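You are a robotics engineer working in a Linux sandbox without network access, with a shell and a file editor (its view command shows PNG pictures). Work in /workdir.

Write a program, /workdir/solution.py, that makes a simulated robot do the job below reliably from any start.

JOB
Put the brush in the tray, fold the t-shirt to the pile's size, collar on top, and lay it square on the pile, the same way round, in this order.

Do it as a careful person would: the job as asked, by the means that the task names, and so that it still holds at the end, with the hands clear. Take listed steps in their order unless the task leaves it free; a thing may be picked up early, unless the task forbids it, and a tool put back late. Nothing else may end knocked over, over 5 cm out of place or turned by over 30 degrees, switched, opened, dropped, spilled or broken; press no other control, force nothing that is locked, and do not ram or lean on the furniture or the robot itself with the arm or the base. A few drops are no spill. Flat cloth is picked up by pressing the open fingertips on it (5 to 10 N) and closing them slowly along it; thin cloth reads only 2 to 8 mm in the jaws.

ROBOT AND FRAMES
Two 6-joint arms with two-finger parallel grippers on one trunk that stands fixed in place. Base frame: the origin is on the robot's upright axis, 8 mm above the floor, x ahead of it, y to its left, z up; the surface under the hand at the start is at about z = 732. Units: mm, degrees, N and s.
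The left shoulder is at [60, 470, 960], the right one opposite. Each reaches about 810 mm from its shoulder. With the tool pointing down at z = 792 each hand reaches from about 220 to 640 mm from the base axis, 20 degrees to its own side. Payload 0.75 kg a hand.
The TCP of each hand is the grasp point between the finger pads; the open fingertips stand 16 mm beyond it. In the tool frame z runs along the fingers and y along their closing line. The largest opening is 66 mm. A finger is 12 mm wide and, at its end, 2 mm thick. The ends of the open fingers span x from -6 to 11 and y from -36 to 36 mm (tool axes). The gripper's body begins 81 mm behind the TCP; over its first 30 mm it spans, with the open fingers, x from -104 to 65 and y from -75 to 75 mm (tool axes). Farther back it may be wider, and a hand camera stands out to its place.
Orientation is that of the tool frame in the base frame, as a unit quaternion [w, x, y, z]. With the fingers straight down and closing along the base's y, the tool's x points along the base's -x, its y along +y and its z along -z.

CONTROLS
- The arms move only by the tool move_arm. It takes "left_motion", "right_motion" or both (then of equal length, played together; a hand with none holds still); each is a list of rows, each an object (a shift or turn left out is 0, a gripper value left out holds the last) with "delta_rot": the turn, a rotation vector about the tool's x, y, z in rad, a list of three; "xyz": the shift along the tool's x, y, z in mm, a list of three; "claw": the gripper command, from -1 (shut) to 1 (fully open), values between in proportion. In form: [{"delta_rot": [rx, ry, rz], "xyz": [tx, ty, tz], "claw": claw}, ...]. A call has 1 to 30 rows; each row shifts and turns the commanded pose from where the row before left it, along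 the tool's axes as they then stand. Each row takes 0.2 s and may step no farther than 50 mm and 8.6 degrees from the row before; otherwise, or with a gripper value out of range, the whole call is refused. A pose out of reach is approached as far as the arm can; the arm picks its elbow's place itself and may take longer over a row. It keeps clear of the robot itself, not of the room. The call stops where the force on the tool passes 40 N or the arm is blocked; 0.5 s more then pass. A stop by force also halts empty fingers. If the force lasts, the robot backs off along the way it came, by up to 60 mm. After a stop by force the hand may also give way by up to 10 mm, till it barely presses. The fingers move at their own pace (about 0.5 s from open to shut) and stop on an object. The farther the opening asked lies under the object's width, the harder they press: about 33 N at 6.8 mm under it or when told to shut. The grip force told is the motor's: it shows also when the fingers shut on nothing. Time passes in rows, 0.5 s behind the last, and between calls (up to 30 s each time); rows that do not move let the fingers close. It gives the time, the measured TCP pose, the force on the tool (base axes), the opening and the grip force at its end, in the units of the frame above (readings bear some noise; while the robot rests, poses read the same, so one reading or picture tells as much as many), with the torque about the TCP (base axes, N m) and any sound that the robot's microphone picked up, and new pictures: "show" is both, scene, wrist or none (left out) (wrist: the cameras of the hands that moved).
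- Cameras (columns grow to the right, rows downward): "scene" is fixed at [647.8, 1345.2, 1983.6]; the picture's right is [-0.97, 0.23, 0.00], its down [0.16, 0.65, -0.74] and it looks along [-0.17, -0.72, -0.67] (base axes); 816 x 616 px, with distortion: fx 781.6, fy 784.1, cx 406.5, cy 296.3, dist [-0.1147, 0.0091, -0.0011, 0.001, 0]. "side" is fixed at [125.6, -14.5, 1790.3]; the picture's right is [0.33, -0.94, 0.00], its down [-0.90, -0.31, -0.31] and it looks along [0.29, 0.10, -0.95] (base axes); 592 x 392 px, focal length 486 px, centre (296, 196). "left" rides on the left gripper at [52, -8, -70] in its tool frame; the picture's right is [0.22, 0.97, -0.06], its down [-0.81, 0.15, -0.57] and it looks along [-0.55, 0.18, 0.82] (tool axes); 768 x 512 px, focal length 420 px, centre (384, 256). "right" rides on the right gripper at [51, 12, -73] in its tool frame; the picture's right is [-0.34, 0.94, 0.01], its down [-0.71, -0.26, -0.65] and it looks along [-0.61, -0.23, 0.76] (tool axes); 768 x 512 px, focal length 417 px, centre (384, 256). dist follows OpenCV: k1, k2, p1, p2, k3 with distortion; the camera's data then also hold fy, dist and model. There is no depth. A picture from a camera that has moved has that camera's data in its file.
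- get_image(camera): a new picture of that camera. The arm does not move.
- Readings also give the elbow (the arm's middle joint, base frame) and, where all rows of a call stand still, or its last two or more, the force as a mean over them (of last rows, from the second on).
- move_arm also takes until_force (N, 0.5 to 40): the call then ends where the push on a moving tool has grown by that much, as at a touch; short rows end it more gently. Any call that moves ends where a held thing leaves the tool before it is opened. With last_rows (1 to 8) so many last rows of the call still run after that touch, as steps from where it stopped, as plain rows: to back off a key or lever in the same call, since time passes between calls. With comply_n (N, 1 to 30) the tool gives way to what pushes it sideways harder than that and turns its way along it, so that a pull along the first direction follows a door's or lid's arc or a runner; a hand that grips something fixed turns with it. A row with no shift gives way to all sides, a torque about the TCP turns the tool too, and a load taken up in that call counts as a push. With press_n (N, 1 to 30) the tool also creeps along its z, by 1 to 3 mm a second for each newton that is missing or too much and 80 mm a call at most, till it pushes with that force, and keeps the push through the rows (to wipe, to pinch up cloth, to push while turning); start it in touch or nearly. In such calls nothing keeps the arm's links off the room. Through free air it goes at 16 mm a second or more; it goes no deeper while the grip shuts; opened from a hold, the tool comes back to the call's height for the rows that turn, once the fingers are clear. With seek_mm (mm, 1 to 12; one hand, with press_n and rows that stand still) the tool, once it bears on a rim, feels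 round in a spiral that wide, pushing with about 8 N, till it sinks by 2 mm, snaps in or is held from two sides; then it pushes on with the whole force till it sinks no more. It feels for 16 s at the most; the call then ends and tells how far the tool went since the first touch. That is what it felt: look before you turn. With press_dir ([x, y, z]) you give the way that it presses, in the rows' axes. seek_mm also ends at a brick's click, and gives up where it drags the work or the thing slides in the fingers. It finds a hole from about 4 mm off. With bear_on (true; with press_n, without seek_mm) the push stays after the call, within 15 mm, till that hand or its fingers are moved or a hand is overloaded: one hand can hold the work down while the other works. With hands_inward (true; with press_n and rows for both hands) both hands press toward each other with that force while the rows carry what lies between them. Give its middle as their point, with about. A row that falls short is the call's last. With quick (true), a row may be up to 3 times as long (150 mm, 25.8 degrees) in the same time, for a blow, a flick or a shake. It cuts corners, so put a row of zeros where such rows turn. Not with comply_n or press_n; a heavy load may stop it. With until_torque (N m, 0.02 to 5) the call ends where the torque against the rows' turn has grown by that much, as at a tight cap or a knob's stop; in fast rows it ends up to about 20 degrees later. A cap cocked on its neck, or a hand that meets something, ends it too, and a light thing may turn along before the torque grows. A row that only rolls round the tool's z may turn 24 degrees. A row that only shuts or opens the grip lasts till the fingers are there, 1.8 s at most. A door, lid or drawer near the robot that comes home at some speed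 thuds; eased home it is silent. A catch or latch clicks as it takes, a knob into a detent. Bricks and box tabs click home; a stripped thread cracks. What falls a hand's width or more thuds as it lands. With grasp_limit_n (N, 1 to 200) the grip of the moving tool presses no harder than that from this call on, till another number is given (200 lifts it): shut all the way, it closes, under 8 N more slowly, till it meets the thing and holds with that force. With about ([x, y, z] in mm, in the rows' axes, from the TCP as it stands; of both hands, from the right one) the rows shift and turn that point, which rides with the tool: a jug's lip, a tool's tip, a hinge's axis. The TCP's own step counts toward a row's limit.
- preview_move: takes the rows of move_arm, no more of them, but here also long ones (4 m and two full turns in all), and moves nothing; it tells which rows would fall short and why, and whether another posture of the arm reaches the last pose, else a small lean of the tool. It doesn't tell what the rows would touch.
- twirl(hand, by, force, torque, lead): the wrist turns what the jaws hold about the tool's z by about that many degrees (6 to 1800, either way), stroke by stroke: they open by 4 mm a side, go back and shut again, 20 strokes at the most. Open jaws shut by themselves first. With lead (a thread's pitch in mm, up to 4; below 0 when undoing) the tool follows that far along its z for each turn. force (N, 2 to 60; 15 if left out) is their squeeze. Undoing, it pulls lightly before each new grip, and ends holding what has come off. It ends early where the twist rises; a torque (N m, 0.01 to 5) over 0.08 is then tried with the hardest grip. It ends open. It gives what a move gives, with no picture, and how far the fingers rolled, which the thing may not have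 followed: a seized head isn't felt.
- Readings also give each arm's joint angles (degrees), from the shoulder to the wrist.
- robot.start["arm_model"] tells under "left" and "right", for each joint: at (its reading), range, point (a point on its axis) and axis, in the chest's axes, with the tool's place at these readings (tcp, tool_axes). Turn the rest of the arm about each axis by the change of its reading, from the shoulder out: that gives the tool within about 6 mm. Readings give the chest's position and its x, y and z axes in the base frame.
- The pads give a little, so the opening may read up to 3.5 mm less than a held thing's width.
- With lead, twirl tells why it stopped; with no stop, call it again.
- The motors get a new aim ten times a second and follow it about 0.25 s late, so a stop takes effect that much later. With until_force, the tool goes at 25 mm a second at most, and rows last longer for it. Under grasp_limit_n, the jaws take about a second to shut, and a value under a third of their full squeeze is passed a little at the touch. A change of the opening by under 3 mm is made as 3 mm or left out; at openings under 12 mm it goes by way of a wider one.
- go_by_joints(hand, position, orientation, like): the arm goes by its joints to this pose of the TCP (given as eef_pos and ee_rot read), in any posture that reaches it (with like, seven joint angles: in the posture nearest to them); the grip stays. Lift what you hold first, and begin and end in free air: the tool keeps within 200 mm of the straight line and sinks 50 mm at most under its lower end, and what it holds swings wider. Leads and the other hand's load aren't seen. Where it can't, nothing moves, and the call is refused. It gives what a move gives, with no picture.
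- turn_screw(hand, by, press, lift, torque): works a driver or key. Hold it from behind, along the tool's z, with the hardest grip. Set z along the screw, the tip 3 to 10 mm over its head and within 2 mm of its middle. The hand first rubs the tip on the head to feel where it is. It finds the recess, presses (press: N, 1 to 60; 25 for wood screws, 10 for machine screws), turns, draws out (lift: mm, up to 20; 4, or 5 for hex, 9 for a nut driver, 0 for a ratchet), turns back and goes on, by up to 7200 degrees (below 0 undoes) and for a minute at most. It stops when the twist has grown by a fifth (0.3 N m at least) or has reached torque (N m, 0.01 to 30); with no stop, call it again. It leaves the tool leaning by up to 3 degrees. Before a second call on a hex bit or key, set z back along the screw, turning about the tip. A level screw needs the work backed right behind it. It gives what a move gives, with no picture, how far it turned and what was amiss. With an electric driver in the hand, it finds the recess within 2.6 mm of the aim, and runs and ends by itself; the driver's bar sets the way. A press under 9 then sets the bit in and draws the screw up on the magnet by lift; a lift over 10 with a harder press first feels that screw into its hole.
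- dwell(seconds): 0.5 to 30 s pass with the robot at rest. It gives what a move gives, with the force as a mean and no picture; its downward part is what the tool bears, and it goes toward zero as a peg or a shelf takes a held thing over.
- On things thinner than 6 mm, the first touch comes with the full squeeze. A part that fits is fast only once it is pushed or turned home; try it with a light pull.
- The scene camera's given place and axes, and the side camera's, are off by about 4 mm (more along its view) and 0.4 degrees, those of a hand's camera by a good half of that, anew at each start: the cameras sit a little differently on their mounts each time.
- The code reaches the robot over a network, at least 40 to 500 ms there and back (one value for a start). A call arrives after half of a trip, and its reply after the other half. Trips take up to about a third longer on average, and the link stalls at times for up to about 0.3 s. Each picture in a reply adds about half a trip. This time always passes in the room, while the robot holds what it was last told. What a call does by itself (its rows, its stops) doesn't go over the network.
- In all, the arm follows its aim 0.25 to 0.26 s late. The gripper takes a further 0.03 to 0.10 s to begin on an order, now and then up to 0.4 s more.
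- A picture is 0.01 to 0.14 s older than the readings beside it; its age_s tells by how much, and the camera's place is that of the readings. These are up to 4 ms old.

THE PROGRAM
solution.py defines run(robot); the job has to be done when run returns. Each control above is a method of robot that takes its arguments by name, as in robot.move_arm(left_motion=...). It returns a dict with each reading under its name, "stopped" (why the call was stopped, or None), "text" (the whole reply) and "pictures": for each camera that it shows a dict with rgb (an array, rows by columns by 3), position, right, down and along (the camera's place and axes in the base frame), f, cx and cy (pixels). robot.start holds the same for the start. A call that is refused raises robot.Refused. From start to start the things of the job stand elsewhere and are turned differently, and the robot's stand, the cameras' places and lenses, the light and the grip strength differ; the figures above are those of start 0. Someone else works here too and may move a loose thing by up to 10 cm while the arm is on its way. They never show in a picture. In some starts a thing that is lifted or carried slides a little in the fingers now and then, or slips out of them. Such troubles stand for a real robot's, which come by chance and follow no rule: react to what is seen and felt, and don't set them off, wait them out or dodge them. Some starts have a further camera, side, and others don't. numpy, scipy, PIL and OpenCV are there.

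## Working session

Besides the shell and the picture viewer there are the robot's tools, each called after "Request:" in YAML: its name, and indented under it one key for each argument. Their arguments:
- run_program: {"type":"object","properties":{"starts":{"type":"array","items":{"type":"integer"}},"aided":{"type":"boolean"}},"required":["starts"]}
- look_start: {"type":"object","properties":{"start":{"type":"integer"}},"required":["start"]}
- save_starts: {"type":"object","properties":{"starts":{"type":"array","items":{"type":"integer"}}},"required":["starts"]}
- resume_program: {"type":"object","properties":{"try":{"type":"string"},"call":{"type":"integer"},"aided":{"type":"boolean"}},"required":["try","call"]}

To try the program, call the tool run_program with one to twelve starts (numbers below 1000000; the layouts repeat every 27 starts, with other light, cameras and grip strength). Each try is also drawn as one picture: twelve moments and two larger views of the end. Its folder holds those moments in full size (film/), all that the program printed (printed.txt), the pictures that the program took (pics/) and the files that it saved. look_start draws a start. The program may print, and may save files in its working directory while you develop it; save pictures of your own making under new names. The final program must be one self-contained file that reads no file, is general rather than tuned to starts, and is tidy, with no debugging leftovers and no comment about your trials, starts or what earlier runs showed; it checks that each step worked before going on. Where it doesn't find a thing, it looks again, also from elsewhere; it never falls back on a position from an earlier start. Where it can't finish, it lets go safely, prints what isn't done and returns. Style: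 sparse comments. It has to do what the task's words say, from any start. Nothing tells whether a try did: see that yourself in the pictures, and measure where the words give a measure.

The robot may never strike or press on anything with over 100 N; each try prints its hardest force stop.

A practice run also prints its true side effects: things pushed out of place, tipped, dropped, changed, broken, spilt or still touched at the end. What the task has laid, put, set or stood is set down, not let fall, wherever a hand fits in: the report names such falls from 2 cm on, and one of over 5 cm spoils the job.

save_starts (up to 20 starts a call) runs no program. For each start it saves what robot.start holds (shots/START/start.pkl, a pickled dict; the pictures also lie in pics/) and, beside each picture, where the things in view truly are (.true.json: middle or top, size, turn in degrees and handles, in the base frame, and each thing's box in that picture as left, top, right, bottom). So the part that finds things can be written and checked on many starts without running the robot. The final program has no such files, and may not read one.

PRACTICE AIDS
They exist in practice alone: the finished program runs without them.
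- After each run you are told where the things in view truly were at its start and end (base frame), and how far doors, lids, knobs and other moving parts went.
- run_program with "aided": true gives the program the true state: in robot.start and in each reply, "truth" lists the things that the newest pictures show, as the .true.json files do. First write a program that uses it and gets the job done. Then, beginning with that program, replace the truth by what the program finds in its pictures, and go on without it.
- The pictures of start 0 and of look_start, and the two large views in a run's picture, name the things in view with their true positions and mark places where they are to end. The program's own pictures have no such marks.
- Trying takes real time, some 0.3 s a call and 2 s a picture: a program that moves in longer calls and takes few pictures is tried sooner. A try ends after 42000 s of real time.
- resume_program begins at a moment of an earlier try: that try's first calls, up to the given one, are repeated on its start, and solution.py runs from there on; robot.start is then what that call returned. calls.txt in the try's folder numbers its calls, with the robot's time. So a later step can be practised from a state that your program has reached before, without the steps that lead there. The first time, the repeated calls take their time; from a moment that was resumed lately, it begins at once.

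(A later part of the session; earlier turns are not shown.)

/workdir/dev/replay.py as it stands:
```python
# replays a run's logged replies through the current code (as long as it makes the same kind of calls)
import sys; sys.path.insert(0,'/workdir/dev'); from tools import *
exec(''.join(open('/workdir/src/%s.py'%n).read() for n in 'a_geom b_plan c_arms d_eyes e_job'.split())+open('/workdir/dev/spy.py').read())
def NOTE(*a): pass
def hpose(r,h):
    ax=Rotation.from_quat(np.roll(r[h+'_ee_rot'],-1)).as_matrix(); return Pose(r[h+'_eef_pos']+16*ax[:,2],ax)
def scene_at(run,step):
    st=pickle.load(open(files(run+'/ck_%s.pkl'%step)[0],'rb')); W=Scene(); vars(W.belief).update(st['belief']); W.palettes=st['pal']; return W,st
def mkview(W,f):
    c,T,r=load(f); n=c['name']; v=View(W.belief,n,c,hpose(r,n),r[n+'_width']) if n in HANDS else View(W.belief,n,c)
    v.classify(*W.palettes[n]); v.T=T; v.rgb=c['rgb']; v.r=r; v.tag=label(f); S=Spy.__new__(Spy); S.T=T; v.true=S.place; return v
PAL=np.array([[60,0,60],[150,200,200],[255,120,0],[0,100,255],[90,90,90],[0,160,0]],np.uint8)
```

View /tmp/a.png

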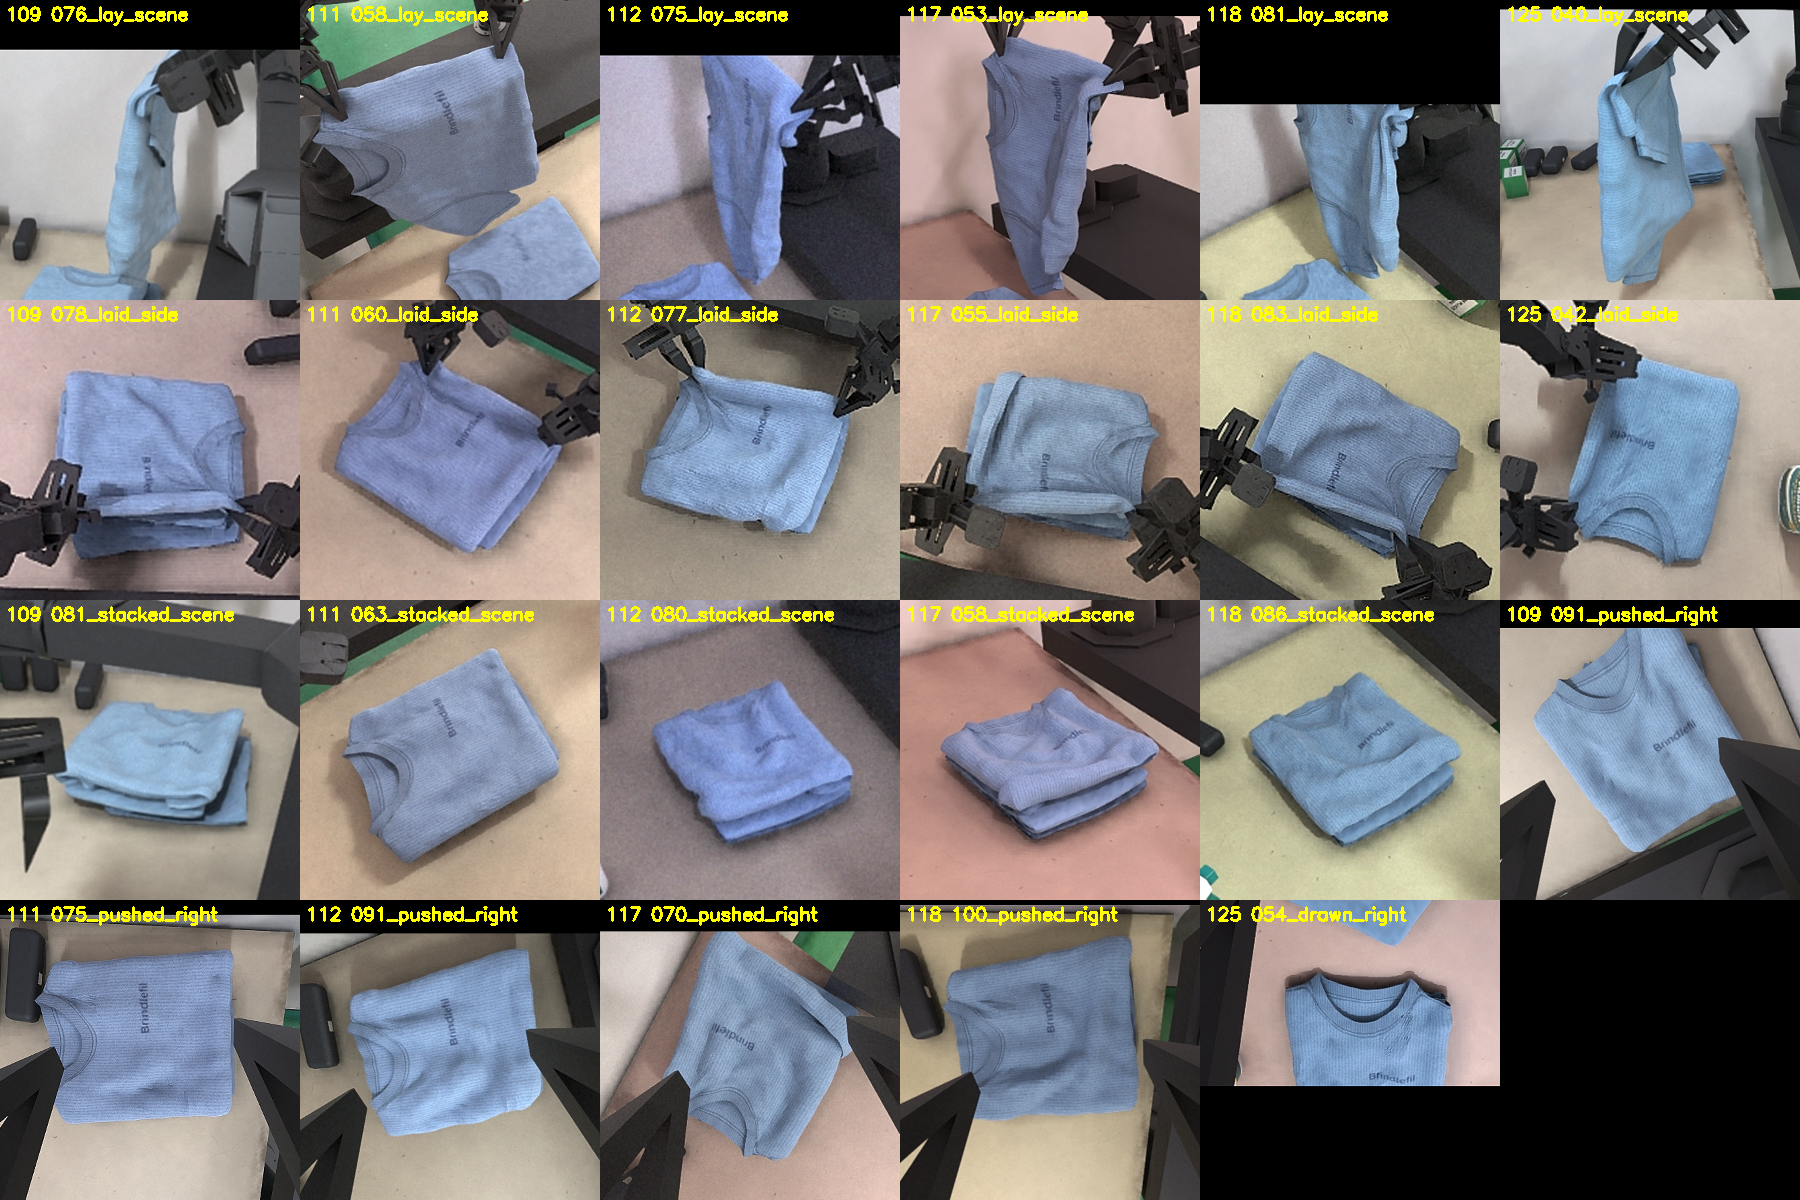

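```bash
cd /workdir && cat src/a_geom.py src/c_arms.py; sed -n 270,296p src/e_job.py
```

```text
"""Put the brush in the tray, fold the t-shirt with both hands and lay it on the pile."""
import contextlib
import itertools
from collections import namedtuple

import cv2
import numpy as np
from scipy.ndimage import map_coordinates
from scipy.spatial.transform import Rotation

HANDS = ("left", "right")
SIDE = {"left": 1, "right": -1}
UP = np.array([0.0, 0.0, 1.0])

SHOULDER = {h: np.array([60.0, 470.0 * SIDE[h], 960.0]) for h in HANDS}
UPPER_ARM, FOREARM, WRIST_TO_TIP, TCP_TO_TIP, OPEN = 305.9, 300.0, 216.0, 16.0, 66.0
DECK_FRONT, DECK_TOP, ELBOW_ROOM, TABLE_HEIGHT = 182.0, 856.0, 685.0, 736.0
UNFIT = 1000.0
LOWEST_UPPER_ARM = np.radians(8.8)
HAND_CORNERS = np.array([[65, 0, -82], [-104, 0, -112], [-125, 0, -150], [0, 75, -100], [0, -75, -100],
                         [0, 70, -62], [0, -70, -62], [0, 50, -45], [0, -50, -45], [40, 0, -230], [-40, 0, -230]])

# A hand's pose is given by the point between its fingertips and the tool's axes.
Pose = namedtuple("Pose", "tip axes")


class Trouble(Exception):
    """A step cannot be finished."""


# ---------------------------------------------------------------- geometry

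def dot(a, b):
    return (a * b).sum(-1)


def norm(a):
    return np.linalg.norm(a, axis=-1)


def wrap(angle, period=360):
    return (angle + period / 2) % period - period / 2


def heading(angle):
    return np.stack([np.cos(np.radians(angle)), np.sin(np.radians(angle))], -1)


def bearing(v):
    return np.degrees(np.arctan2(v[1], v[0]))


def point(xy, z):
    return np.array([xy[0], xy[1], z], float)


def turn(axis, angle):
    return Rotation.from_euler(axis, angle, degrees=True).as_matrix()


def down(yaw=0, pitch=0, roll=0):
    """Fingers down, the camera looking toward yaw; pitch leans them that way, roll to the left of it."""
    return turn("z", yaw) @ np.diag([-1.0, 1.0, -1.0]) @ turn("YX", [-pitch, -roll])


def to_world(place, local):
    """A place is x, y and a heading; local points lie along that heading and to its left."""
    local, ahead = np.asarray(local, float), heading(place[..., 2])
    return place[..., :2] + local[..., :1] * ahead + local[..., 1:] * ahead[..., ::-1] * (-1, 1)


def to_local(place, xy):
    c, s = heading(place[2])
    return (np.asarray(xy, float) - place[:2]) @ np.array([[c, -s], [s, c]])


def shifted(place, ahead, left=0, angle=0):
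    return np.append(to_world(place, (ahead, left)), place[2] + angle)


def mirrored(half):
    return np.array(half + [(a, -b) for a, b in half[::-1] if b], float)


def rectangle(length, width, corner=0.5):
    a, b = length / 2, width / 2
    return mirrored([(a, b - corner), (a - corner, b), (corner - a, b), (-a, b - corner)])


def nearest_on(outline, points):
    """For each point: how deep it lies inside a counter-clockwise outline, the nearest spot and its inward normal."""
    edge = np.roll(outline, -1, 0) - outline
    d = points[:, None] - outline
    offsets = d - np.clip(dot(d, edge) / dot(edge, edge), 0, 1)[..., None] * edge
    offset = offsets[np.arange(len(points)), dot(offsets, offsets).argmin(1)]
    left = edge[:, 0] * d[..., 1] > edge[:, 1] * d[..., 0]
    crossed = ((d[..., 1] < 0) != (d[..., 1] < edge[:, 1])) & (left == (edge[:, 1] > 0))
    depth = np.where(crossed.sum(1) % 2, 1, -1) * (norm(offset) + 1e-9)
    return depth, points - offset, offset / depth[:, None]


def gap_between(a, b):
    """Clearance between two convex outlines; a may be a stack of shifted copies."""
    first = a.reshape(-1, *a.shape[-2:])[0]
    edges = np.vstack([np.roll(p, -1, 0) - p for p in (first, b)])
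    normals = (edges[:, ::-1] * [1, -1] / norm(edges)[:, None]).T
    pa, pb = a @ normals, b @ normals
    return np.maximum(pa.min(-2) - pb.max(0), pb.min(0) - pa.max(-2)).max(-1)


def linkage(hand, tip, axes):
    """A point and the axis of each joint, elbow up, for these poses."""
    along, shoulder = np.broadcast_to(axes[..., 2], tip.shape), SHOULDER[hand]
    wrist = tip - WRIST_TO_TIP * along
    d = wrist - shoulder
    r, span = norm(d[..., :2]), norm(d)
    fold = np.arccos(np.clip((span ** 2 + FOREARM ** 2 - UPPER_ARM ** 2) / (2 * span * FOREARM), -1, 1))
    slope, out = (np.arctan2(d[..., 2], r) - fold)[..., None], d * [1, 1, 0] / r[..., None]
    ahead, beside = np.cos(slope) * out + np.sin(slope) * UP, np.cross(UP, out)
    hinge = np.cross(ahead, along) + 1e-9 * beside
    return ((shoulder, shoulder, wrist - FOREARM * ahead, wrist, wrist, wrist),
            (UP, beside, beside, ahead, hinge / norm(hinge)[..., None], along))


def misread(joints, errors):
    """Turn and shift from where a hand is read to where it is, given six joint offsets and the base's shift."""
    turns = Rotation.from_rotvec(np.array(joints[1]) * errors[:6, None], degrees=True).as_matrix()
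    swing, shift = np.eye(3), errors[6:]
    for pivot, step in zip(joints[0], turns):
        swing, shift = swing @ step, shift + swing @ (pivot - step @ pivot)
    return swing, shift


def reach_left(d):
    """How much farther a wrist could go that lies at d from its shoulder."""
    r, z = norm(d[..., :2]), d[..., 2]
    from_elbow = np.hypot(r - UPPER_ARM * np.cos(LOWEST_UPPER_ARM), z - UPPER_ARM * np.sin(LOWEST_UPPER_ARM))
    return np.where(np.arctan2(z, r) > LOWEST_UPPER_ARM, UPPER_ARM + FOREARM - norm(d), FOREARM - from_elbow)


def last_joint(hand, joints, axes):
    hinge = joints[1][4]
    return -SIDE[hand] * np.degrees(np.arctan2(dot(hinge, axes[..., 0]), dot(hinge, axes[..., 1])))


def slack(joints, twist):
    """Room (about mm) left to the arm's reach and to the limits of its joints."""
    (shoulder, _, _, wrist, _, _), (_, beside, _, ahead, hinge, along) = joints
    d = wrist - shoulder
    roll, bend = np.degrees(np.arccos(np.clip([dot(hinge, beside), dot(along, ahead)], -1, 1)))
    return np.min([reach_left(d), norm(d[..., :2]) - 90, norm(d) - 130,
                   2 * (140 - roll), 3 * (122 - bend), 4 * (bend - 8), 4 * (166 - abs(twist))], 0)


def cramp(room, refusal=UNFIT):
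    """A cost that is nothing with room to spare and rises steeply as it runs out."""
    return (np.maximum(35 - room, 0) / 20) ** 2 + (room < 5) * refusal


def box(place, half, top):
    """An obstacle, as a function that gives the cost of points near it."""
    def cost(points):
        beside = abs(to_local(place, points[..., :2])) - half
        return cramp(2 * np.maximum(np.maximum(beside[..., 0], beside[..., 1]), points[..., 2] - top))
    return cost


def off_deck(points):
    return np.maximum(points[..., 0] - DECK_FRONT, points[..., 2] - DECK_TOP).min(-1)


def strain(hand, tip, axes, obstacles, twist_near=0):
    """The cost of a pose, its last joint turned toward twist_near, by its nearness to limits and obstacles."""
    joints = linkage(hand, tip, axes)
    twist = twist_near + wrap(last_joint(hand, joints, axes) - twist_near)
    corners = tip[..., None, :] + HAND_CORNERS @ np.swapaxes(axes, -1, -2)
    elbow = joints[0][2] - 55 * np.cross(joints[1][1], UP) + (0, 45 * SIDE[hand], 0)
    room = np.min([slack(joints, twist), 2 * off_deck(corners), 2 * (ELBOW_ROOM - abs(elbow[..., 1]))], 0)
    return np.max([cramp(room)] + [np.maximum(cost(corners).max(-1), cost(elbow)) for cost in obstacles], 0)


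# ---------------------------------------------------------------- moving the arms

def glide(a, b, share):
    swing = Rotation.from_matrix(a.axes.T @ b.axes).as_rotvec()
    return Pose(a.tip + share * (b.tip - a.tip), a.axes @ Rotation.from_rotvec(share * swing).as_matrix())


def moved(pose, shift):
    return Pose(pose.tip + shift, pose.axes)


def raised(pose, by):
    return moved(pose, by * UP)


def withdrawn(pose, by):
    return moved(pose, -by * pose.axes[:, 2])


def gaping(pose, by):
    """The pose that keeps a leaning hand's lower fingertip in place when the hand opens by so much."""
    return moved(pose, by / 2 * pose.axes[:, 1] * np.sign(pose.axes[2, 1]))


def within_reach(hand, pose):
    """Leans the tool a little about its tip, if the arm's length or the robot's deck would stop it otherwise."""
    for _ in range(15):
        d = pose.tip - WRIST_TO_TIP * pose.axes[:, 2] - SHOULDER[hand]
        if reach_left(d) < 2:
            swing = Rotation.from_rotvec(np.cross(d, UP) / norm(d[:2]), degrees=True).as_matrix()
        elif off_deck(pose.tip + HAND_CORNERS @ pose.axes.T) < 6:
            swing = turn("y", 2)
        else:
            break
        pose = Pose(pose.tip, swing @ pose.axes)
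    return pose


def within_twist(hand, path):
    """Rolls the tool back wherever the path would run the last joint to its end."""
    tips, axes = map(np.array, zip(*path))
    twists = np.degrees(np.unwrap(np.radians(last_joint(hand, linkage(hand, tips, axes), axes))))
    excess = SIDE[hand] * (twists - twists.clip(-171, 171))
    return path[:1] + [Pose(p.tip, p.axes @ turn("z", e)) for p, e in zip(path[1:], excess[1:])]


def paced(routes, step, swing):
    """Resamples routes of equal length, so that no hand shifts by over step mm or turns by over swing rad at a time."""
    lengths = np.max([[max(norm(b.tip - a.tip) / step, Rotation.from_matrix(a.axes.T @ b.axes).magnitude() / swing)
                       for a, b in zip(r, r[1:])] for r in routes.values()], 0) + 1e-6
    marks = np.append(0, np.cumsum(lengths))
    spots = np.linspace(0, marks[-1], int(np.ceil(marks[-1])) + 1)[1:]
    spots = np.interp(spots, marks, np.arange(len(marks))) - 1e-9
    return {h: r[:1] + [glide(r[int(s)], r[int(s) + 1], s % 1) for s in spots] for h, r in routes.items()}


def lean_and_yaw(axes):
    pivot = np.cross(axes[:, 2], UP)
    lean = pivot / max(norm(pivot), 1e-9) * np.arccos(np.clip(-axes[2, 2], -1, 1))
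    return lean, bearing(-Rotation.from_rotvec(-lean).apply(axes[:, 0]))


def flight(hand, a, b, floor, obstacles):
    """Waypoints from a to b that stay above floor and turn the wrist the way its limits allow."""
    (lean_a, yaw_a), (lean_b, yaw_b) = lean_and_yaw(a.axes), lean_and_yaw(b.axes)
    start, end = (point(p.tip, max(p.tip[2], floor)) for p in (a, b))
    s = np.linspace(0, 1, 25)[:, None]
    arch, short = 4 * s * (1 - s), wrap(yaw_b - yaw_a)
    options = []
    for sweep, upright, bow in itertools.product((short, short - 360 * np.sign(short)), (0, 1), (0, 70, -70)):
        tips = start + s * (end - start) + arch * (bow, 0, 0)
        leans = Rotation.from_rotvec((lean_a + s * (lean_b - lean_a)) * (1 - upright * arch))
        axes = leans.as_matrix() @ turn("z", yaw_a + s * sweep) @ down()
        cost = strain(hand, tips, axes, obstacles).mean() + abs(sweep) / 100 + 0.2 * upright + abs(bow) / 300
        options.append((cost, [Pose(*p) for p in zip(tips, axes)]))
    return min(options, key=lambda o: o[0])[1] + [b]


class Arms:
    """Moves the hands to true poses, allowing for the joint offsets that the cameras have shown."""

    def __init__(self, robot, belief):
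        self.robot, self.belief, self.state = robot, belief, robot.start
        self.command = {h: self.reading(h) for h in HANDS}

    def reading(self, hand):
        axes = Rotation.from_quat(np.roll(self.state[hand + "_ee_rot"], -1)).as_matrix()
        return Pose(np.array(self.state[hand + "_eef_pos"]) + TCP_TO_TIP * axes[:, 2], axes)

    def as_true(self, hand, read):
        swing, shift = misread(linkage(hand, *read), self.belief[hand + " arm"])
        return Pose(swing @ read.tip + shift, swing @ read.axes)

    def as_read(self, hand, true):
        swing, shift = misread(linkage(hand, *true), -self.belief[hand + " arm"])
        return within_reach(hand, Pose(swing @ true.tip + shift, swing @ true.axes))

    def pose(self, hand):
        return self.as_true(hand, self.reading(hand))

    def aim(self, hand):
        return self.as_true(hand, self.command[hand])

    def width(self, hand):
        return self.state[hand + "_width"]

    def push(self, hand):
        return self.state[hand + "_ft_force"][2]

    def play(self, paths, widths=None, **options):
        """One row for each pose, as read, of the paths. Tells whether all of them ran."""
        count = len(next(iter(paths.values())))
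        for first in range(0, count, 30):
            motions = {h + "_motion": [] for h in paths}
            for h, i in itertools.product(paths, range(first, min(first + 30, count))):
                a, b = self.command[h], paths[h][i]
                shift = b.tip - a.tip - TCP_TO_TIP * (b.axes - a.axes)[:, 2]
                row = {"xyz": (shift @ a.axes).round(4).tolist(),
                       "delta_rot": Rotation.from_matrix(a.axes.T @ b.axes).as_rotvec().round(7).tolist()}
                if widths:
                    row["claw"] = float(min(2 * widths[min(i, len(widths) - 1)] / OPEN - 1, 1))
                motions[h + "_motion"].append(row)
                self.command[h] = b
            self.state = self.robot.move_arm(**motions, **options)
            if self.state["stopped"] or "out of reach" in self.state["text"]:
                for h in paths:
                    self.restart(h)
                return False
        return True

    def restart(self, hand):
        """After a press or a broken-off move the commanded pose is not known; this sets it to where the hand is."""
        self.command[hand] = self.reading(hand)
        position, orientation, like = (list(self.state[hand + key]) for key in ("_eef_pos", "_ee_rot", "_joint angles"))
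        with contextlib.suppress(self.robot.Refused):
            self.state = self.robot.go_by_joints(hand=hand, position=position, orientation=orientation, like=like)

    def follow(self, routes, step=45, width=None):
        """Takes the hands through their waypoints together, by at most step mm a row."""
        routes = {h: [self.command[h]] + [self.as_read(h, p) for p in waypoints] for h, waypoints in routes.items()}
        routes = {h: within_twist(h, path) for h, path in paced(routes, 15, 0.06).items()}
        return self.play({h: path[1:] for h, path in paced(routes, step, 0.14).items()}, None if width is None else [width])

    def move(self, goals, **options):
        return self.follow({h: [goal] for h, goal in goals.items()}, **options)

    def carry(self, routes, step):
        """Follows the routes; if they are broken off, goes on from the nearest waypoint."""
        while all(routes.values()) and not self.follow(routes, step):
            passed = np.argmin(sum(norm([p.tip for p in r] - self.pose(h).tip) for h, r in routes.items()))
            routes = {h: r[passed + 1:] for h, r in routes.items()}

    def trace(self, hand, parts, step):
        """Follows a path part by part, aiming off by as much as the hand has strayed, though not upward."""
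        offset = np.zeros(3)
        for part in parts:
            if not self.follow({hand: [moved(p, offset) for p in part]}, step):
                return
            NOTE(self, "pushed", {hand: part[-1]}, (), offset.round())
            offset = (offset + 0.8 * (part[-1].tip - self.pose(hand).tip)).clip(-14, (14, 14, 1))

    def rub(self, hand, path, force):
        """Bears down with a steady force along a path, and lifts off."""
        rows = within_twist(hand, paced({hand: [self.command[hand]] + [self.as_read(hand, p) for p in path]}, 12, 0.12)[hand])
        if self.play({hand: rows[:1] * 6 + rows}, press_n=force, press_dir=(-rows[0].axes[2]).tolist()):
            self.settle({hand: path[-1]}, 6, along=(1, 1, 0))
        NOTE(self, "drawn", {hand: path[-1]})
        self.move({hand: raised(self.aim(hand), 70)}, step=25)
        self.restart(hand)

    def grip(self, hand, width):
        self.play({hand: [self.command[hand]]}, [width])

    def settle(self, goals, within=3, along=(1, 1, 1)):
        """Makes up for most of what the soft joints leave the hands short of their goals."""
        short = {h: (goal.tip - self.pose(h).tip) * along for h, goal in goals.items()}
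        aims = {h: Pose(self.aim(h).tip + 0.7 * d.clip(-25, 25), goals[h].axes) for h, d in short.items() if norm(d) > within}
        if aims:
            self.move(aims, step=20)

    def fly(self, goals, floor, obstacles, width=None):
        for step in (45, 20):
            if self.follow({h: flight(h, self.aim(h), goal, floor, obstacles) for h, goal in goals.items()}, step, width):
                return True
        return all(norm(self.pose(h).tip - goal.tip) < 25 for h, goal in goals.items())

    def touch_down(self, goals, force, most=30):
        """Lowers the hands slowly to where they should touch, and on until each bears down with about this force."""
        sunk = dict.fromkeys(goals, 0.5 * force)
        moving = goals
        while moving and self.move({h: raised(goals[h], -sunk[h]) for h in moving}, step=8):
            moving = [h for h in goals if self.push(h) < force - 2 and sunk[h] < most]
            sunk.update({h: sunk[h] + np.clip(0.7 * (force - self.push(h)), 4, 7) for h in moving})
        return sunk

        docks = rated(range(340, 501, 20), range(-240, -139, 25), (-12, 0, 12), self.scene.top(PILE), LAY[1::2], 90)
        spots = rated(range(450, 601, 30), range(70, 211, 28), range(-30, 31, 15), z, TAKE[1:] + LAY[3:4], 140)
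        pairs, home = {}, self.scene.place(PILE)
        for (spot_cost, spot), (dock_cost, dock) in itertools.product(spots, docks):
            if gap_between(to_world(spot, footprint), to_world(dock, footprint)) > 35:
                cost = spot_cost + 2 * dock_cost - dock[2] / 15 + max(0, dock[0] + 40 - home[0]) / 20
                pairs.setdefault(tuple(spot), []).append((cost, spot, dock))
        best = sorted((min(p, key=lambda o: o[0]) for p in pairs.values()), key=lambda o: o[0])[:30]
        if not best:
            raise Trouble("there is no room to fold the t-shirt")
        cost, self.spot, self.dock = min(((cost + self.first_route(spot, grips)[0], spot, dock)
                                          for cost, spot, dock in best), key=lambda o: o[0])
        return cost

    def holds_cloth(self, least=2):
        return all(least < self.arms.width(h) < 25 for h in HANDS)

    def learn_height(self, thickness):
        """Both hands bear on the table through this much cloth."""
        def resting(hand):
            pose = self.arms.reading(hand)
            corners = pose.tip + np.array([[x, y * self.arms.width(hand) / 2, 0] for x in (-6, 11) for y in (-1, 1)]) @ pose.axes.T

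            def misfit(errors, table):
                swing, shift = misread(linkage(hand, *pose), errors)
                return ((corners @ swing[2]).min() + shift[2] - table - thickness) / 1.5
```

```bash
cd /workdir/dev && cat crop.py; ls ../runs/051_start118 | grep snap | sed -n '36,90p' | tr '\n' ' '; a=""; for s in 111 112 117 118; do for k in laid_side measure_folded_left in2 ; do :; done; done
```

```text
# crops round the shirt: crop.py cols size span patterns...
exec(open('/workdir/dev/replay.py').read())
cols,S,span=map(int,sys.argv[1:4]); ims=[]; fs=files(*sys.argv[4:])
for f in fs:
    c,T,r=load(f); ax=np.stack([c[k] for k in('right','down','along')],1); d=(np.array(T['shirt']['centre'])-c['position'])@ax
    v=View(None,'scene',c); px=v.pixels(d); k=S/(span*c['f']/d[2])
    ims.append(bright(cv2.warpAffine(c['rgb'][:,:,::-1],np.array([[k,0,S/2-k*px[0]],[0,k,S/2-k*px[1]]]),(S,S),flags=cv2.INTER_CUBIC)))
mont(ims,cols,'/tmp/a.png',1.0,[label(f) for f in fs])
snap_035_fold_shirt_side.pkl snap_036_drawn_left.pkl snap_037_drawn_right.pkl snap_038_drawn_scene.pkl snap_039_drawn_side.pkl snap_040_plan_left.pkl snap_041_plan_right.pkl snap_042_plan_scene.pkl snap_043_plan_side.pkl snap_044_lay_scene.pkl snap_045_laid_scene.pkl snap_046_laid_side.pkl snap_047_laid_left.pkl snap_048_laid_right.pkl snap_049_measure_folded_left.pkl snap_050_measure_folded_right.pkl snap_051_measure_folded_scene.pkl snap_052_measure_folded_side.pkl snap_053_stroke_right.pkl snap_054_stroke_scene.pkl snap_055_stroke_side.pkl snap_056_drawn_right.pkl snap_057_drawn_scene.pkl snap_058_drawn_side.pkl snap_059_stroke_right.pkl snap_060_stroke_scene.pkl snap_061_stroke_side.pkl snap_062_drawn_right.pkl snap_063_drawn_scene.pkl snap_064_drawn_side.pkl snap_065_stroke_right.pkl snap_066_stroke_scene.pkl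 snap_067_stroke_side.pkl snap_068_drawn_right.pkl snap_069_drawn_scene.pkl snap_070_drawn_side.pkl snap_071_stroke_right.pkl snap_072_stroke_scene.pkl snap_073_stroke_side.pkl snap_074_drawn_right.pkl snap_075_drawn_scene.pkl snap_076_drawn_side.pkl snap_077_tracked_left.pkl snap_078_tracked_right.pkl snap_079_plan2_left.pkl snap_080_plan2_right.pkl snap_081_lay_scene.pkl snap_082_laid_scene.pkl snap_083_laid_side.pkl snap_084_laid_left.pkl snap_085_laid_right.pkl snap_086_stacked_scene.pkl snap_087_stacked_side.pkl snap_088_check_stack_right.pkl snap_089_check_stack_scene.pkl # notes (dev only)
```

```bash
cd /workdir/dev && a=""; for s in 111 112 117 118; do d=../runs/051_start$s; for f in $(ls $d | grep laid_side | head -1) $(ls $d | grep measure_folded_left) $(ls $d | grep _lay_scene | tail -1) $(ls $d | grep laid_scene | tail -1); do a="$a 051_start$s/$f"; done; done; python3 crop.py 4 450 480 $a
```

```text
(no output)
```

View /tmp/a.png

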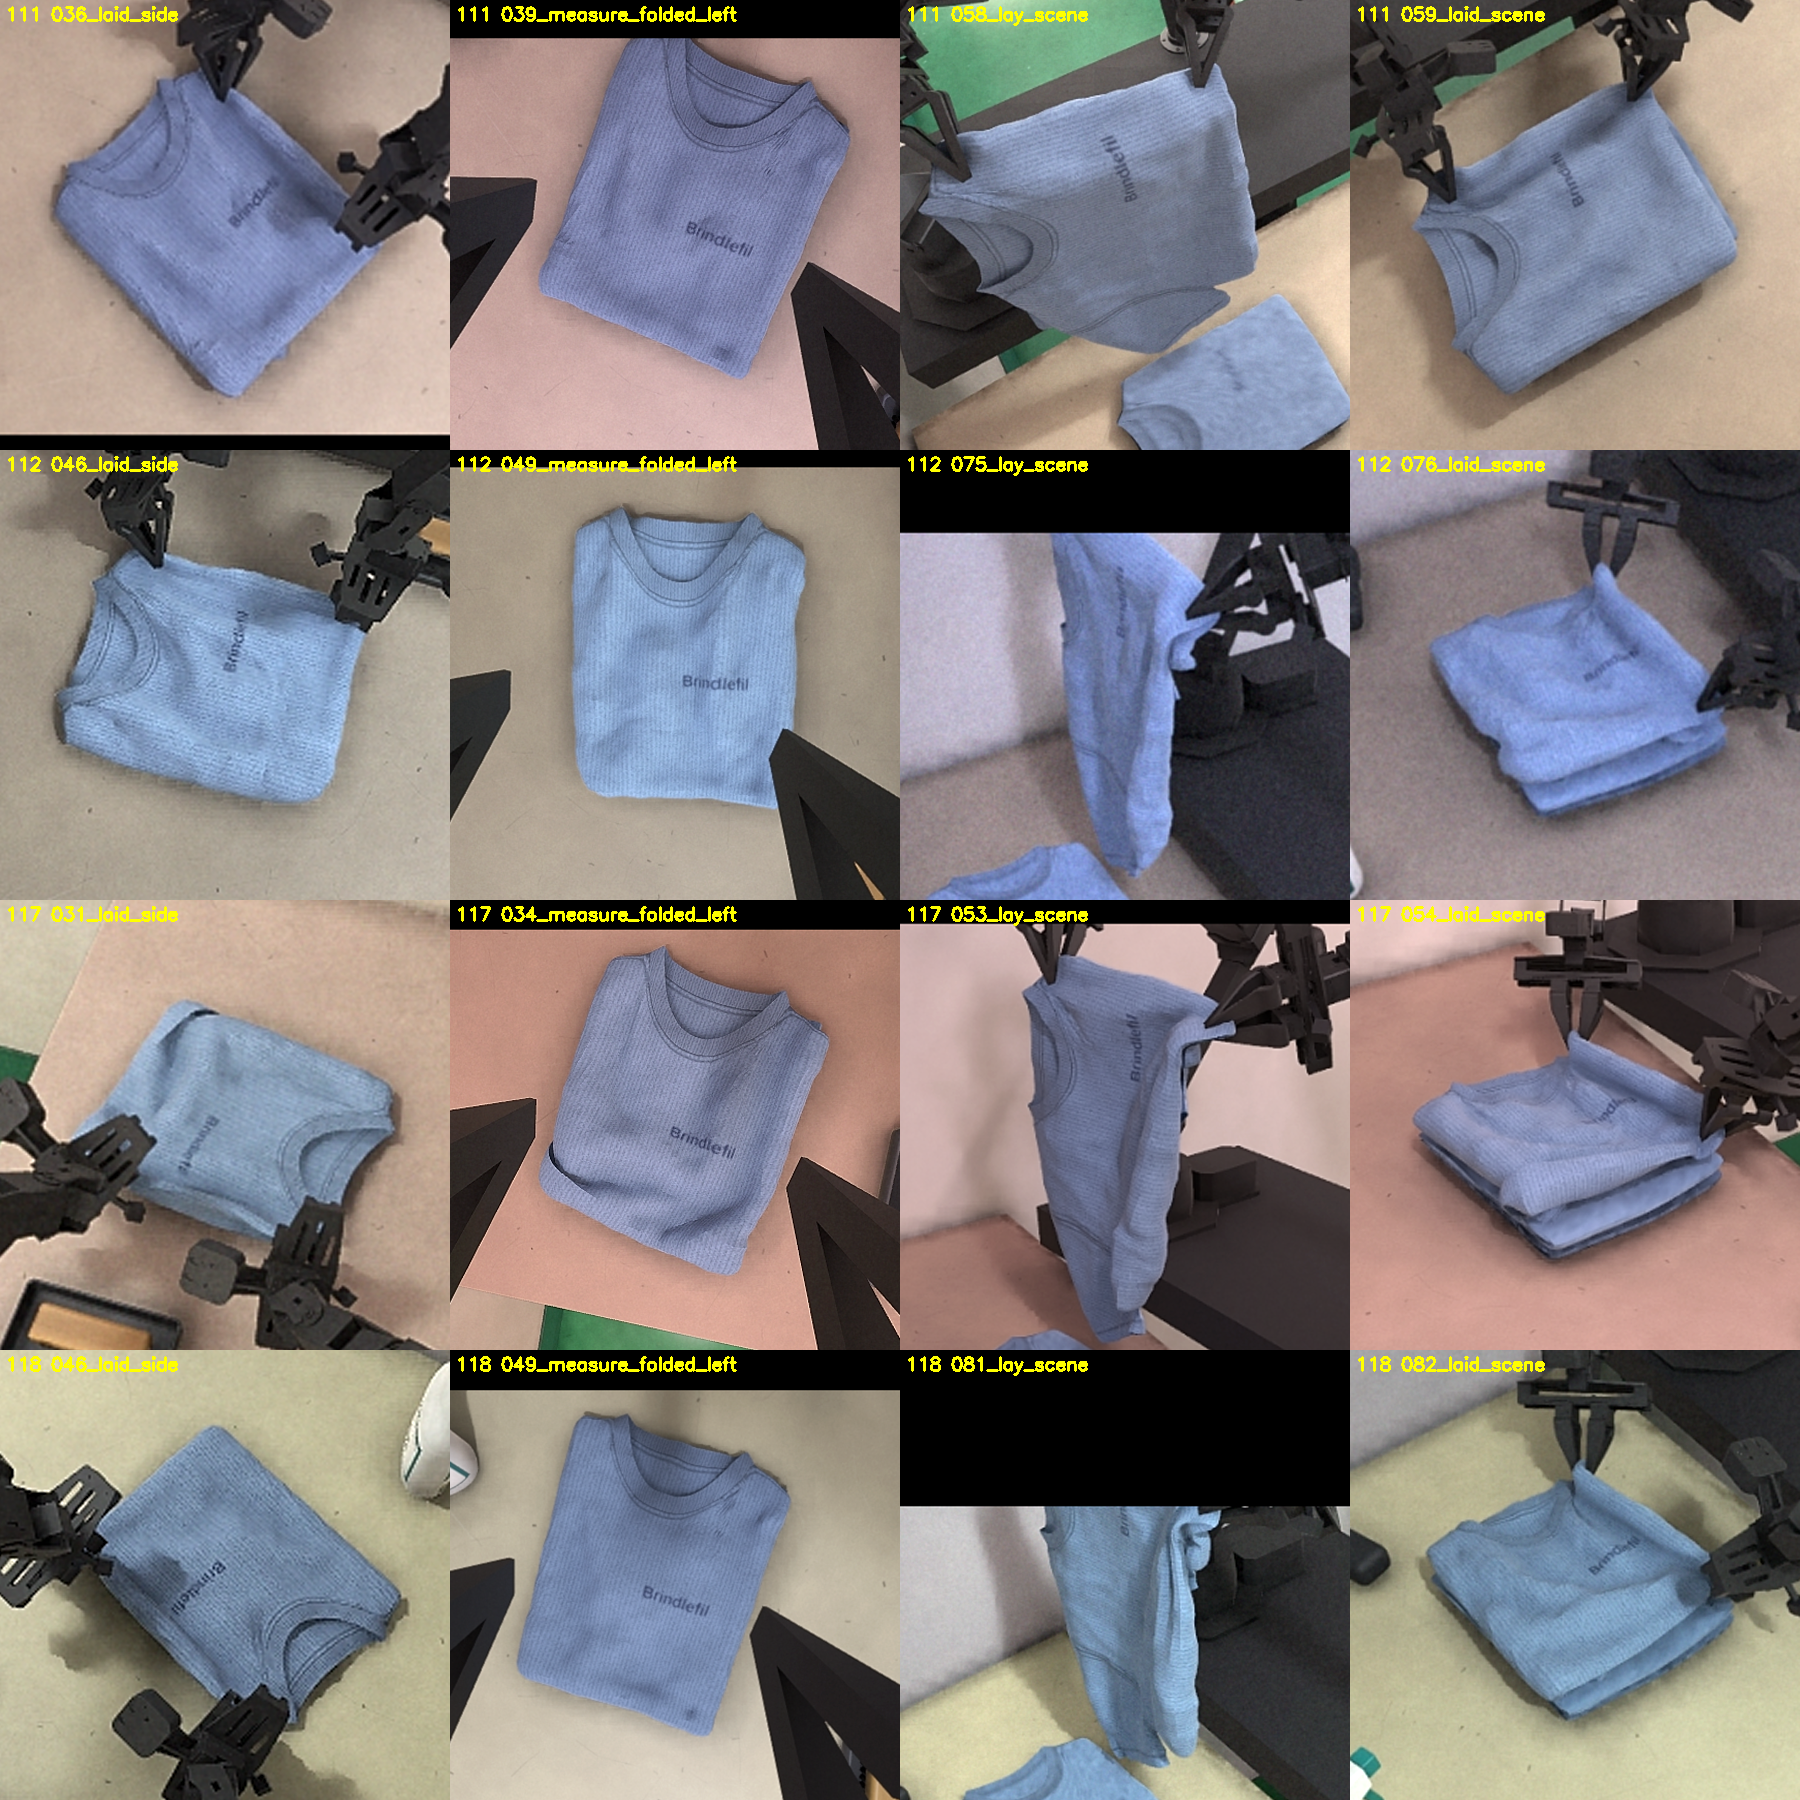

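```bash
cd /workdir && cat dev/grasp2.py dev/hangs.py dev/lays.py; python3 dev/grasp2.py '051*'; python3 dev/hangs.py '051*'
```

```text
# second grasp: fingertips relative to the true neck and to the bottom end of the folded shirt
exec(open('/workdir/dev/replay.py').read())
for d in files(*sys.argv[1:]):
    run=d.split('/')[-1]; fs=files(run+'/snap_*_plan2_right.pkl')
    if not fs: continue
    c,T,r=load(fs[0]); s=T['shirt']; L=log(run); i=[i for i,l in enumerate(L) if l[2]['t']>r['t'] and l[2]['left_width']<20 and l[2]['right_width']<20]
    if not i: continue
    q=L[i[0]][2]; A,B=hpose(q,'left'),hpose(q,'right'); W,st=scene_at(run,'fetch_pile'); ar=Arms.__new__(Arms); ar.belief=W.belief; A,B=ar.as_true('left',A),ar.as_true('right',B)
    P=point((A.tip+B.tip)/2,bearing(A.tip-B.tip)-90); g=lambda p:(to_local(P,p[:2])*(1,-1)).round().astype(int).tolist()
    cs=sorted(map(g,s['corners']),key=lambda q:(q[0]>100,q[1]))
    print(run[:3],run[9:],('d%d NB%s NC%s FB%s FC%s neck%s hems%s%s'%(norm(A.tip-B.tip)/2,*cs,g(s['neck']),*map(g,s['own_corners'][:2]))).replace(', ',','),'w',q['left_width'],q['right_width'],'p%d/%d'%tuple(np.degrees(np.arcsin(-SIDE[h]*(p.axes[:2,2]@heading(P[2]+90)))) for h,p in zip(HANDS,(A,B))),['in' if SIDE[h]*p.axes[1,0]<0 else 'out' for h,p in zip(HANDS,(A,B))])
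# hanging state in the hands' frame: (ahead, toward collar, down)
exec(open('/workdir/dev/replay.py').read())
def ang(ax,h,yaw):
    ax=turn('z',-yaw)@ax; z=ax[:,2]; y=ax[:,1]*np.sign(ax[0,1]+ax[2,1])
    return 'r%d p%d k%d'%tuple(np.degrees([np.arcsin(y[2]),np.arcsin(-SIDE[h]*z[1]),np.arcsin(y[1])]))
for d in files(*sys.argv[1:]):
    run=d.split('/')[-1]
    for f in files(run+'/snap_*_lay_scene.pkl',run+'/snap_*_v0_scene.pkl'):
        c,T,r=load(f); s=T['shirt']; L,R=hpose(r,'left'),hpose(r,'right'); m=(L.tip+R.tip)/2; P=point(m,bearing(L.tip-R.tip)-90)
        g=lambda q:[*(to_local(P,q[:2])*(1,-1)).round().astype(int).tolist(),int(m[2]-q[2])]
        if g(s['neck'])[1]<0: continue
        own=sorted(map(g,s['own_corners']),key=lambda q:q[2]); cs=sorted(map(g,s['corners']),key=lambda q:(q[2]>150,q[1]))
        print(run[:3],run[9:],'2' if m[1]<-80 else '1',('d%d t%d NB%s NC%s FB%s hem%s slv%s neck%s'%(norm(L.tip-R.tip),L.tip[2]-R.tip[2],cs[0],cs[1],cs[2],own[2],own[3],g(s['neck']))).replace(', ',','),'|',ang(L.axes,'left',P[2]),'|',ang(R.axes,'right',P[2]))
# table of all lays: lays.py runpatterns...   (coordinates: a = across from near(-) to far(+), l = along toward collar)
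exec(open('/workdir/dev/replay.py').read())
for d in files(*sys.argv[1:]):
    run=d.split('/')[-1]
    for f in files(run+'/snap_*_laid_scene.pkl',run+'/snap_*_stacked_scene.pkl',run+'/snap_*_end_scene.pkl'):
        c,T,r=load(f); S=Spy.__new__(Spy); S.T=T; s=T['shirt']; p=S.place('pile')
        if norm(p[:2]-s['centre'][:2])>100: continue
        side=1 if p[2]>0 else -1; zt=T['pile']['foot_top_z'][1]
        g=lambda q:[*(to_local(p,q[:2])*(1,-side)).round().astype(int).tolist(),int(q[2]-zt)]
        cs=sorted(map(g,s['corners']),key=lambda q:(q[1]>0,q[0]>0))
        hs=sorted([g(hpose(r,h).tip) for h in HANDS])
        print(run[:3],run[9:],f.split('snap_')[1][:7],'%+d'%side,'NB %d NC %d FB %d FC %d'%tuple(q[1] for q in cs),'own',str([g(q) for q in s['own_corners']]).replace(' ',''),'neck',g(s['neck'])[1],'top',int(s['top_z']-zt),str(hs).replace(' ','') if 'laid' in f else '')
051 109 d116 NB[-21,-132] NC[-32,125] FB[212,-107] FC[206,154] neck[90,152] hems[96,141][39,135] w 7.0 6.3 p30/28 ['in', 'out']
051 111 d114 NB[-19,-133] NC[-28,138] FB[206,-126] FC[206,148] neck[91,153] hems[78,135][49,141] w 7.2 6.1 p31/18 ['in', 'out']
051 112 d114 NB[-20,-135] NC[-29,118] FB[183,-122] FC[200,138] neck[90,146] hems[91,135][46,106] w 8.4 6.5 p9/19 ['out', 'out']
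051 117 d114 NB[-15,-135] NC[-15,130] FB[199,-118] FC[214,132] neck[97,140] hems[95,134][55,129] w 7.7 6.2 p-9/28 ['out', 'out']
051 118 d118 NB[-24,-138] NC[-28,135] FB[188,-131] FC[203,142] neck[91,148] hems[89,139][39,128] w 7.7 6.6 p-9/29 ['out', 'out']
051 109 1 d212 t-7 NB[-22,-124,-10] NC[39,169,28] FB[55,-115,313] hem[-9,142,323] slv[42,50,413] neck[25,154,94] | r38 p-4 k1 | r49 p33 k1
051 109 2 d231 t-7 NB[-28,-129,-5] NC[17,173,138] FB[17,173,138] hem[-11,135,304] slv[37,53,395] neck[17,150,74] | r60 p26 k0 | r29 p29 k10
051 111 1 d204 t-17 NB[-15,-120,-9] NC[44,-116,311] FB[-14,156,304] hem[-5,157,313] slv[45,55,411] neck[15,161,91] | r36 p0 k1 | r51 p29 k0
051 111 2 d233 t-32 NB[-30,-127,1] NC[8,182,127] FB[44,-105,237] hem[-18,165,283] slv[29,74,388] neck[6,157,64] | r57 p26 k0 | r41 p9 k0
051 112 1 d216 t-3 NB[-15,-127,48] NC[44,-118,307] FB[-21,152,302] hem[-13,152,312] slv[32,48,410] neck[5,158,92] | r37 p0 k-1 | r35 p27 k-4
051 112 2 d236 t-13 NB[-26,-139,-3] NC[7,172,133] FB[57,-109,287] hem[-9,150,289] slv[29,54,390] neck[9,150,68] | r57 p26 k9 | r26 p21 k-2
051 117 1 d184 t13 NB[-15,-153,9] NC[77,-125,312] FB[-26,126,311] hem[-16,127,319] slv[43,18,411] neck[14,128,94] | r40 p-8 k-7 | r37 p30 k0
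051 117 2 d226 t-13 NB[-10,-141,11] NC[20,166,143] FB[103,-83,289] hem[-14,139,303] slv[34,44,401] neck[18,142,79] | r69 p32 k1 | r29 p30 k6
051 118 1 d197 t0 NB[-18,-124,73] NC[44,-113,320] FB[9,179,162] hem[-6,153,322] slv[44,56,416] neck[6,157,97] | r43 p-1 k-6 | r52 p28 k0
051 118 2 d222 t11 NB[21,-138,14] NC[9,167,145] FB[70,-114,252] hem[-5,145,304] slv[49,45,395] neck[8,145,81] | r67 p48 k-4 | r38 p23 k-2
051 125 1 d215 t-7 NB[-12,-137,-2] NC[53,-122,315] FB[-20,142,297] hem[-8,143,315] slv[42,53,411] neck[21,149,89] | r39 p-10 k0 | r50 p30 k3
```

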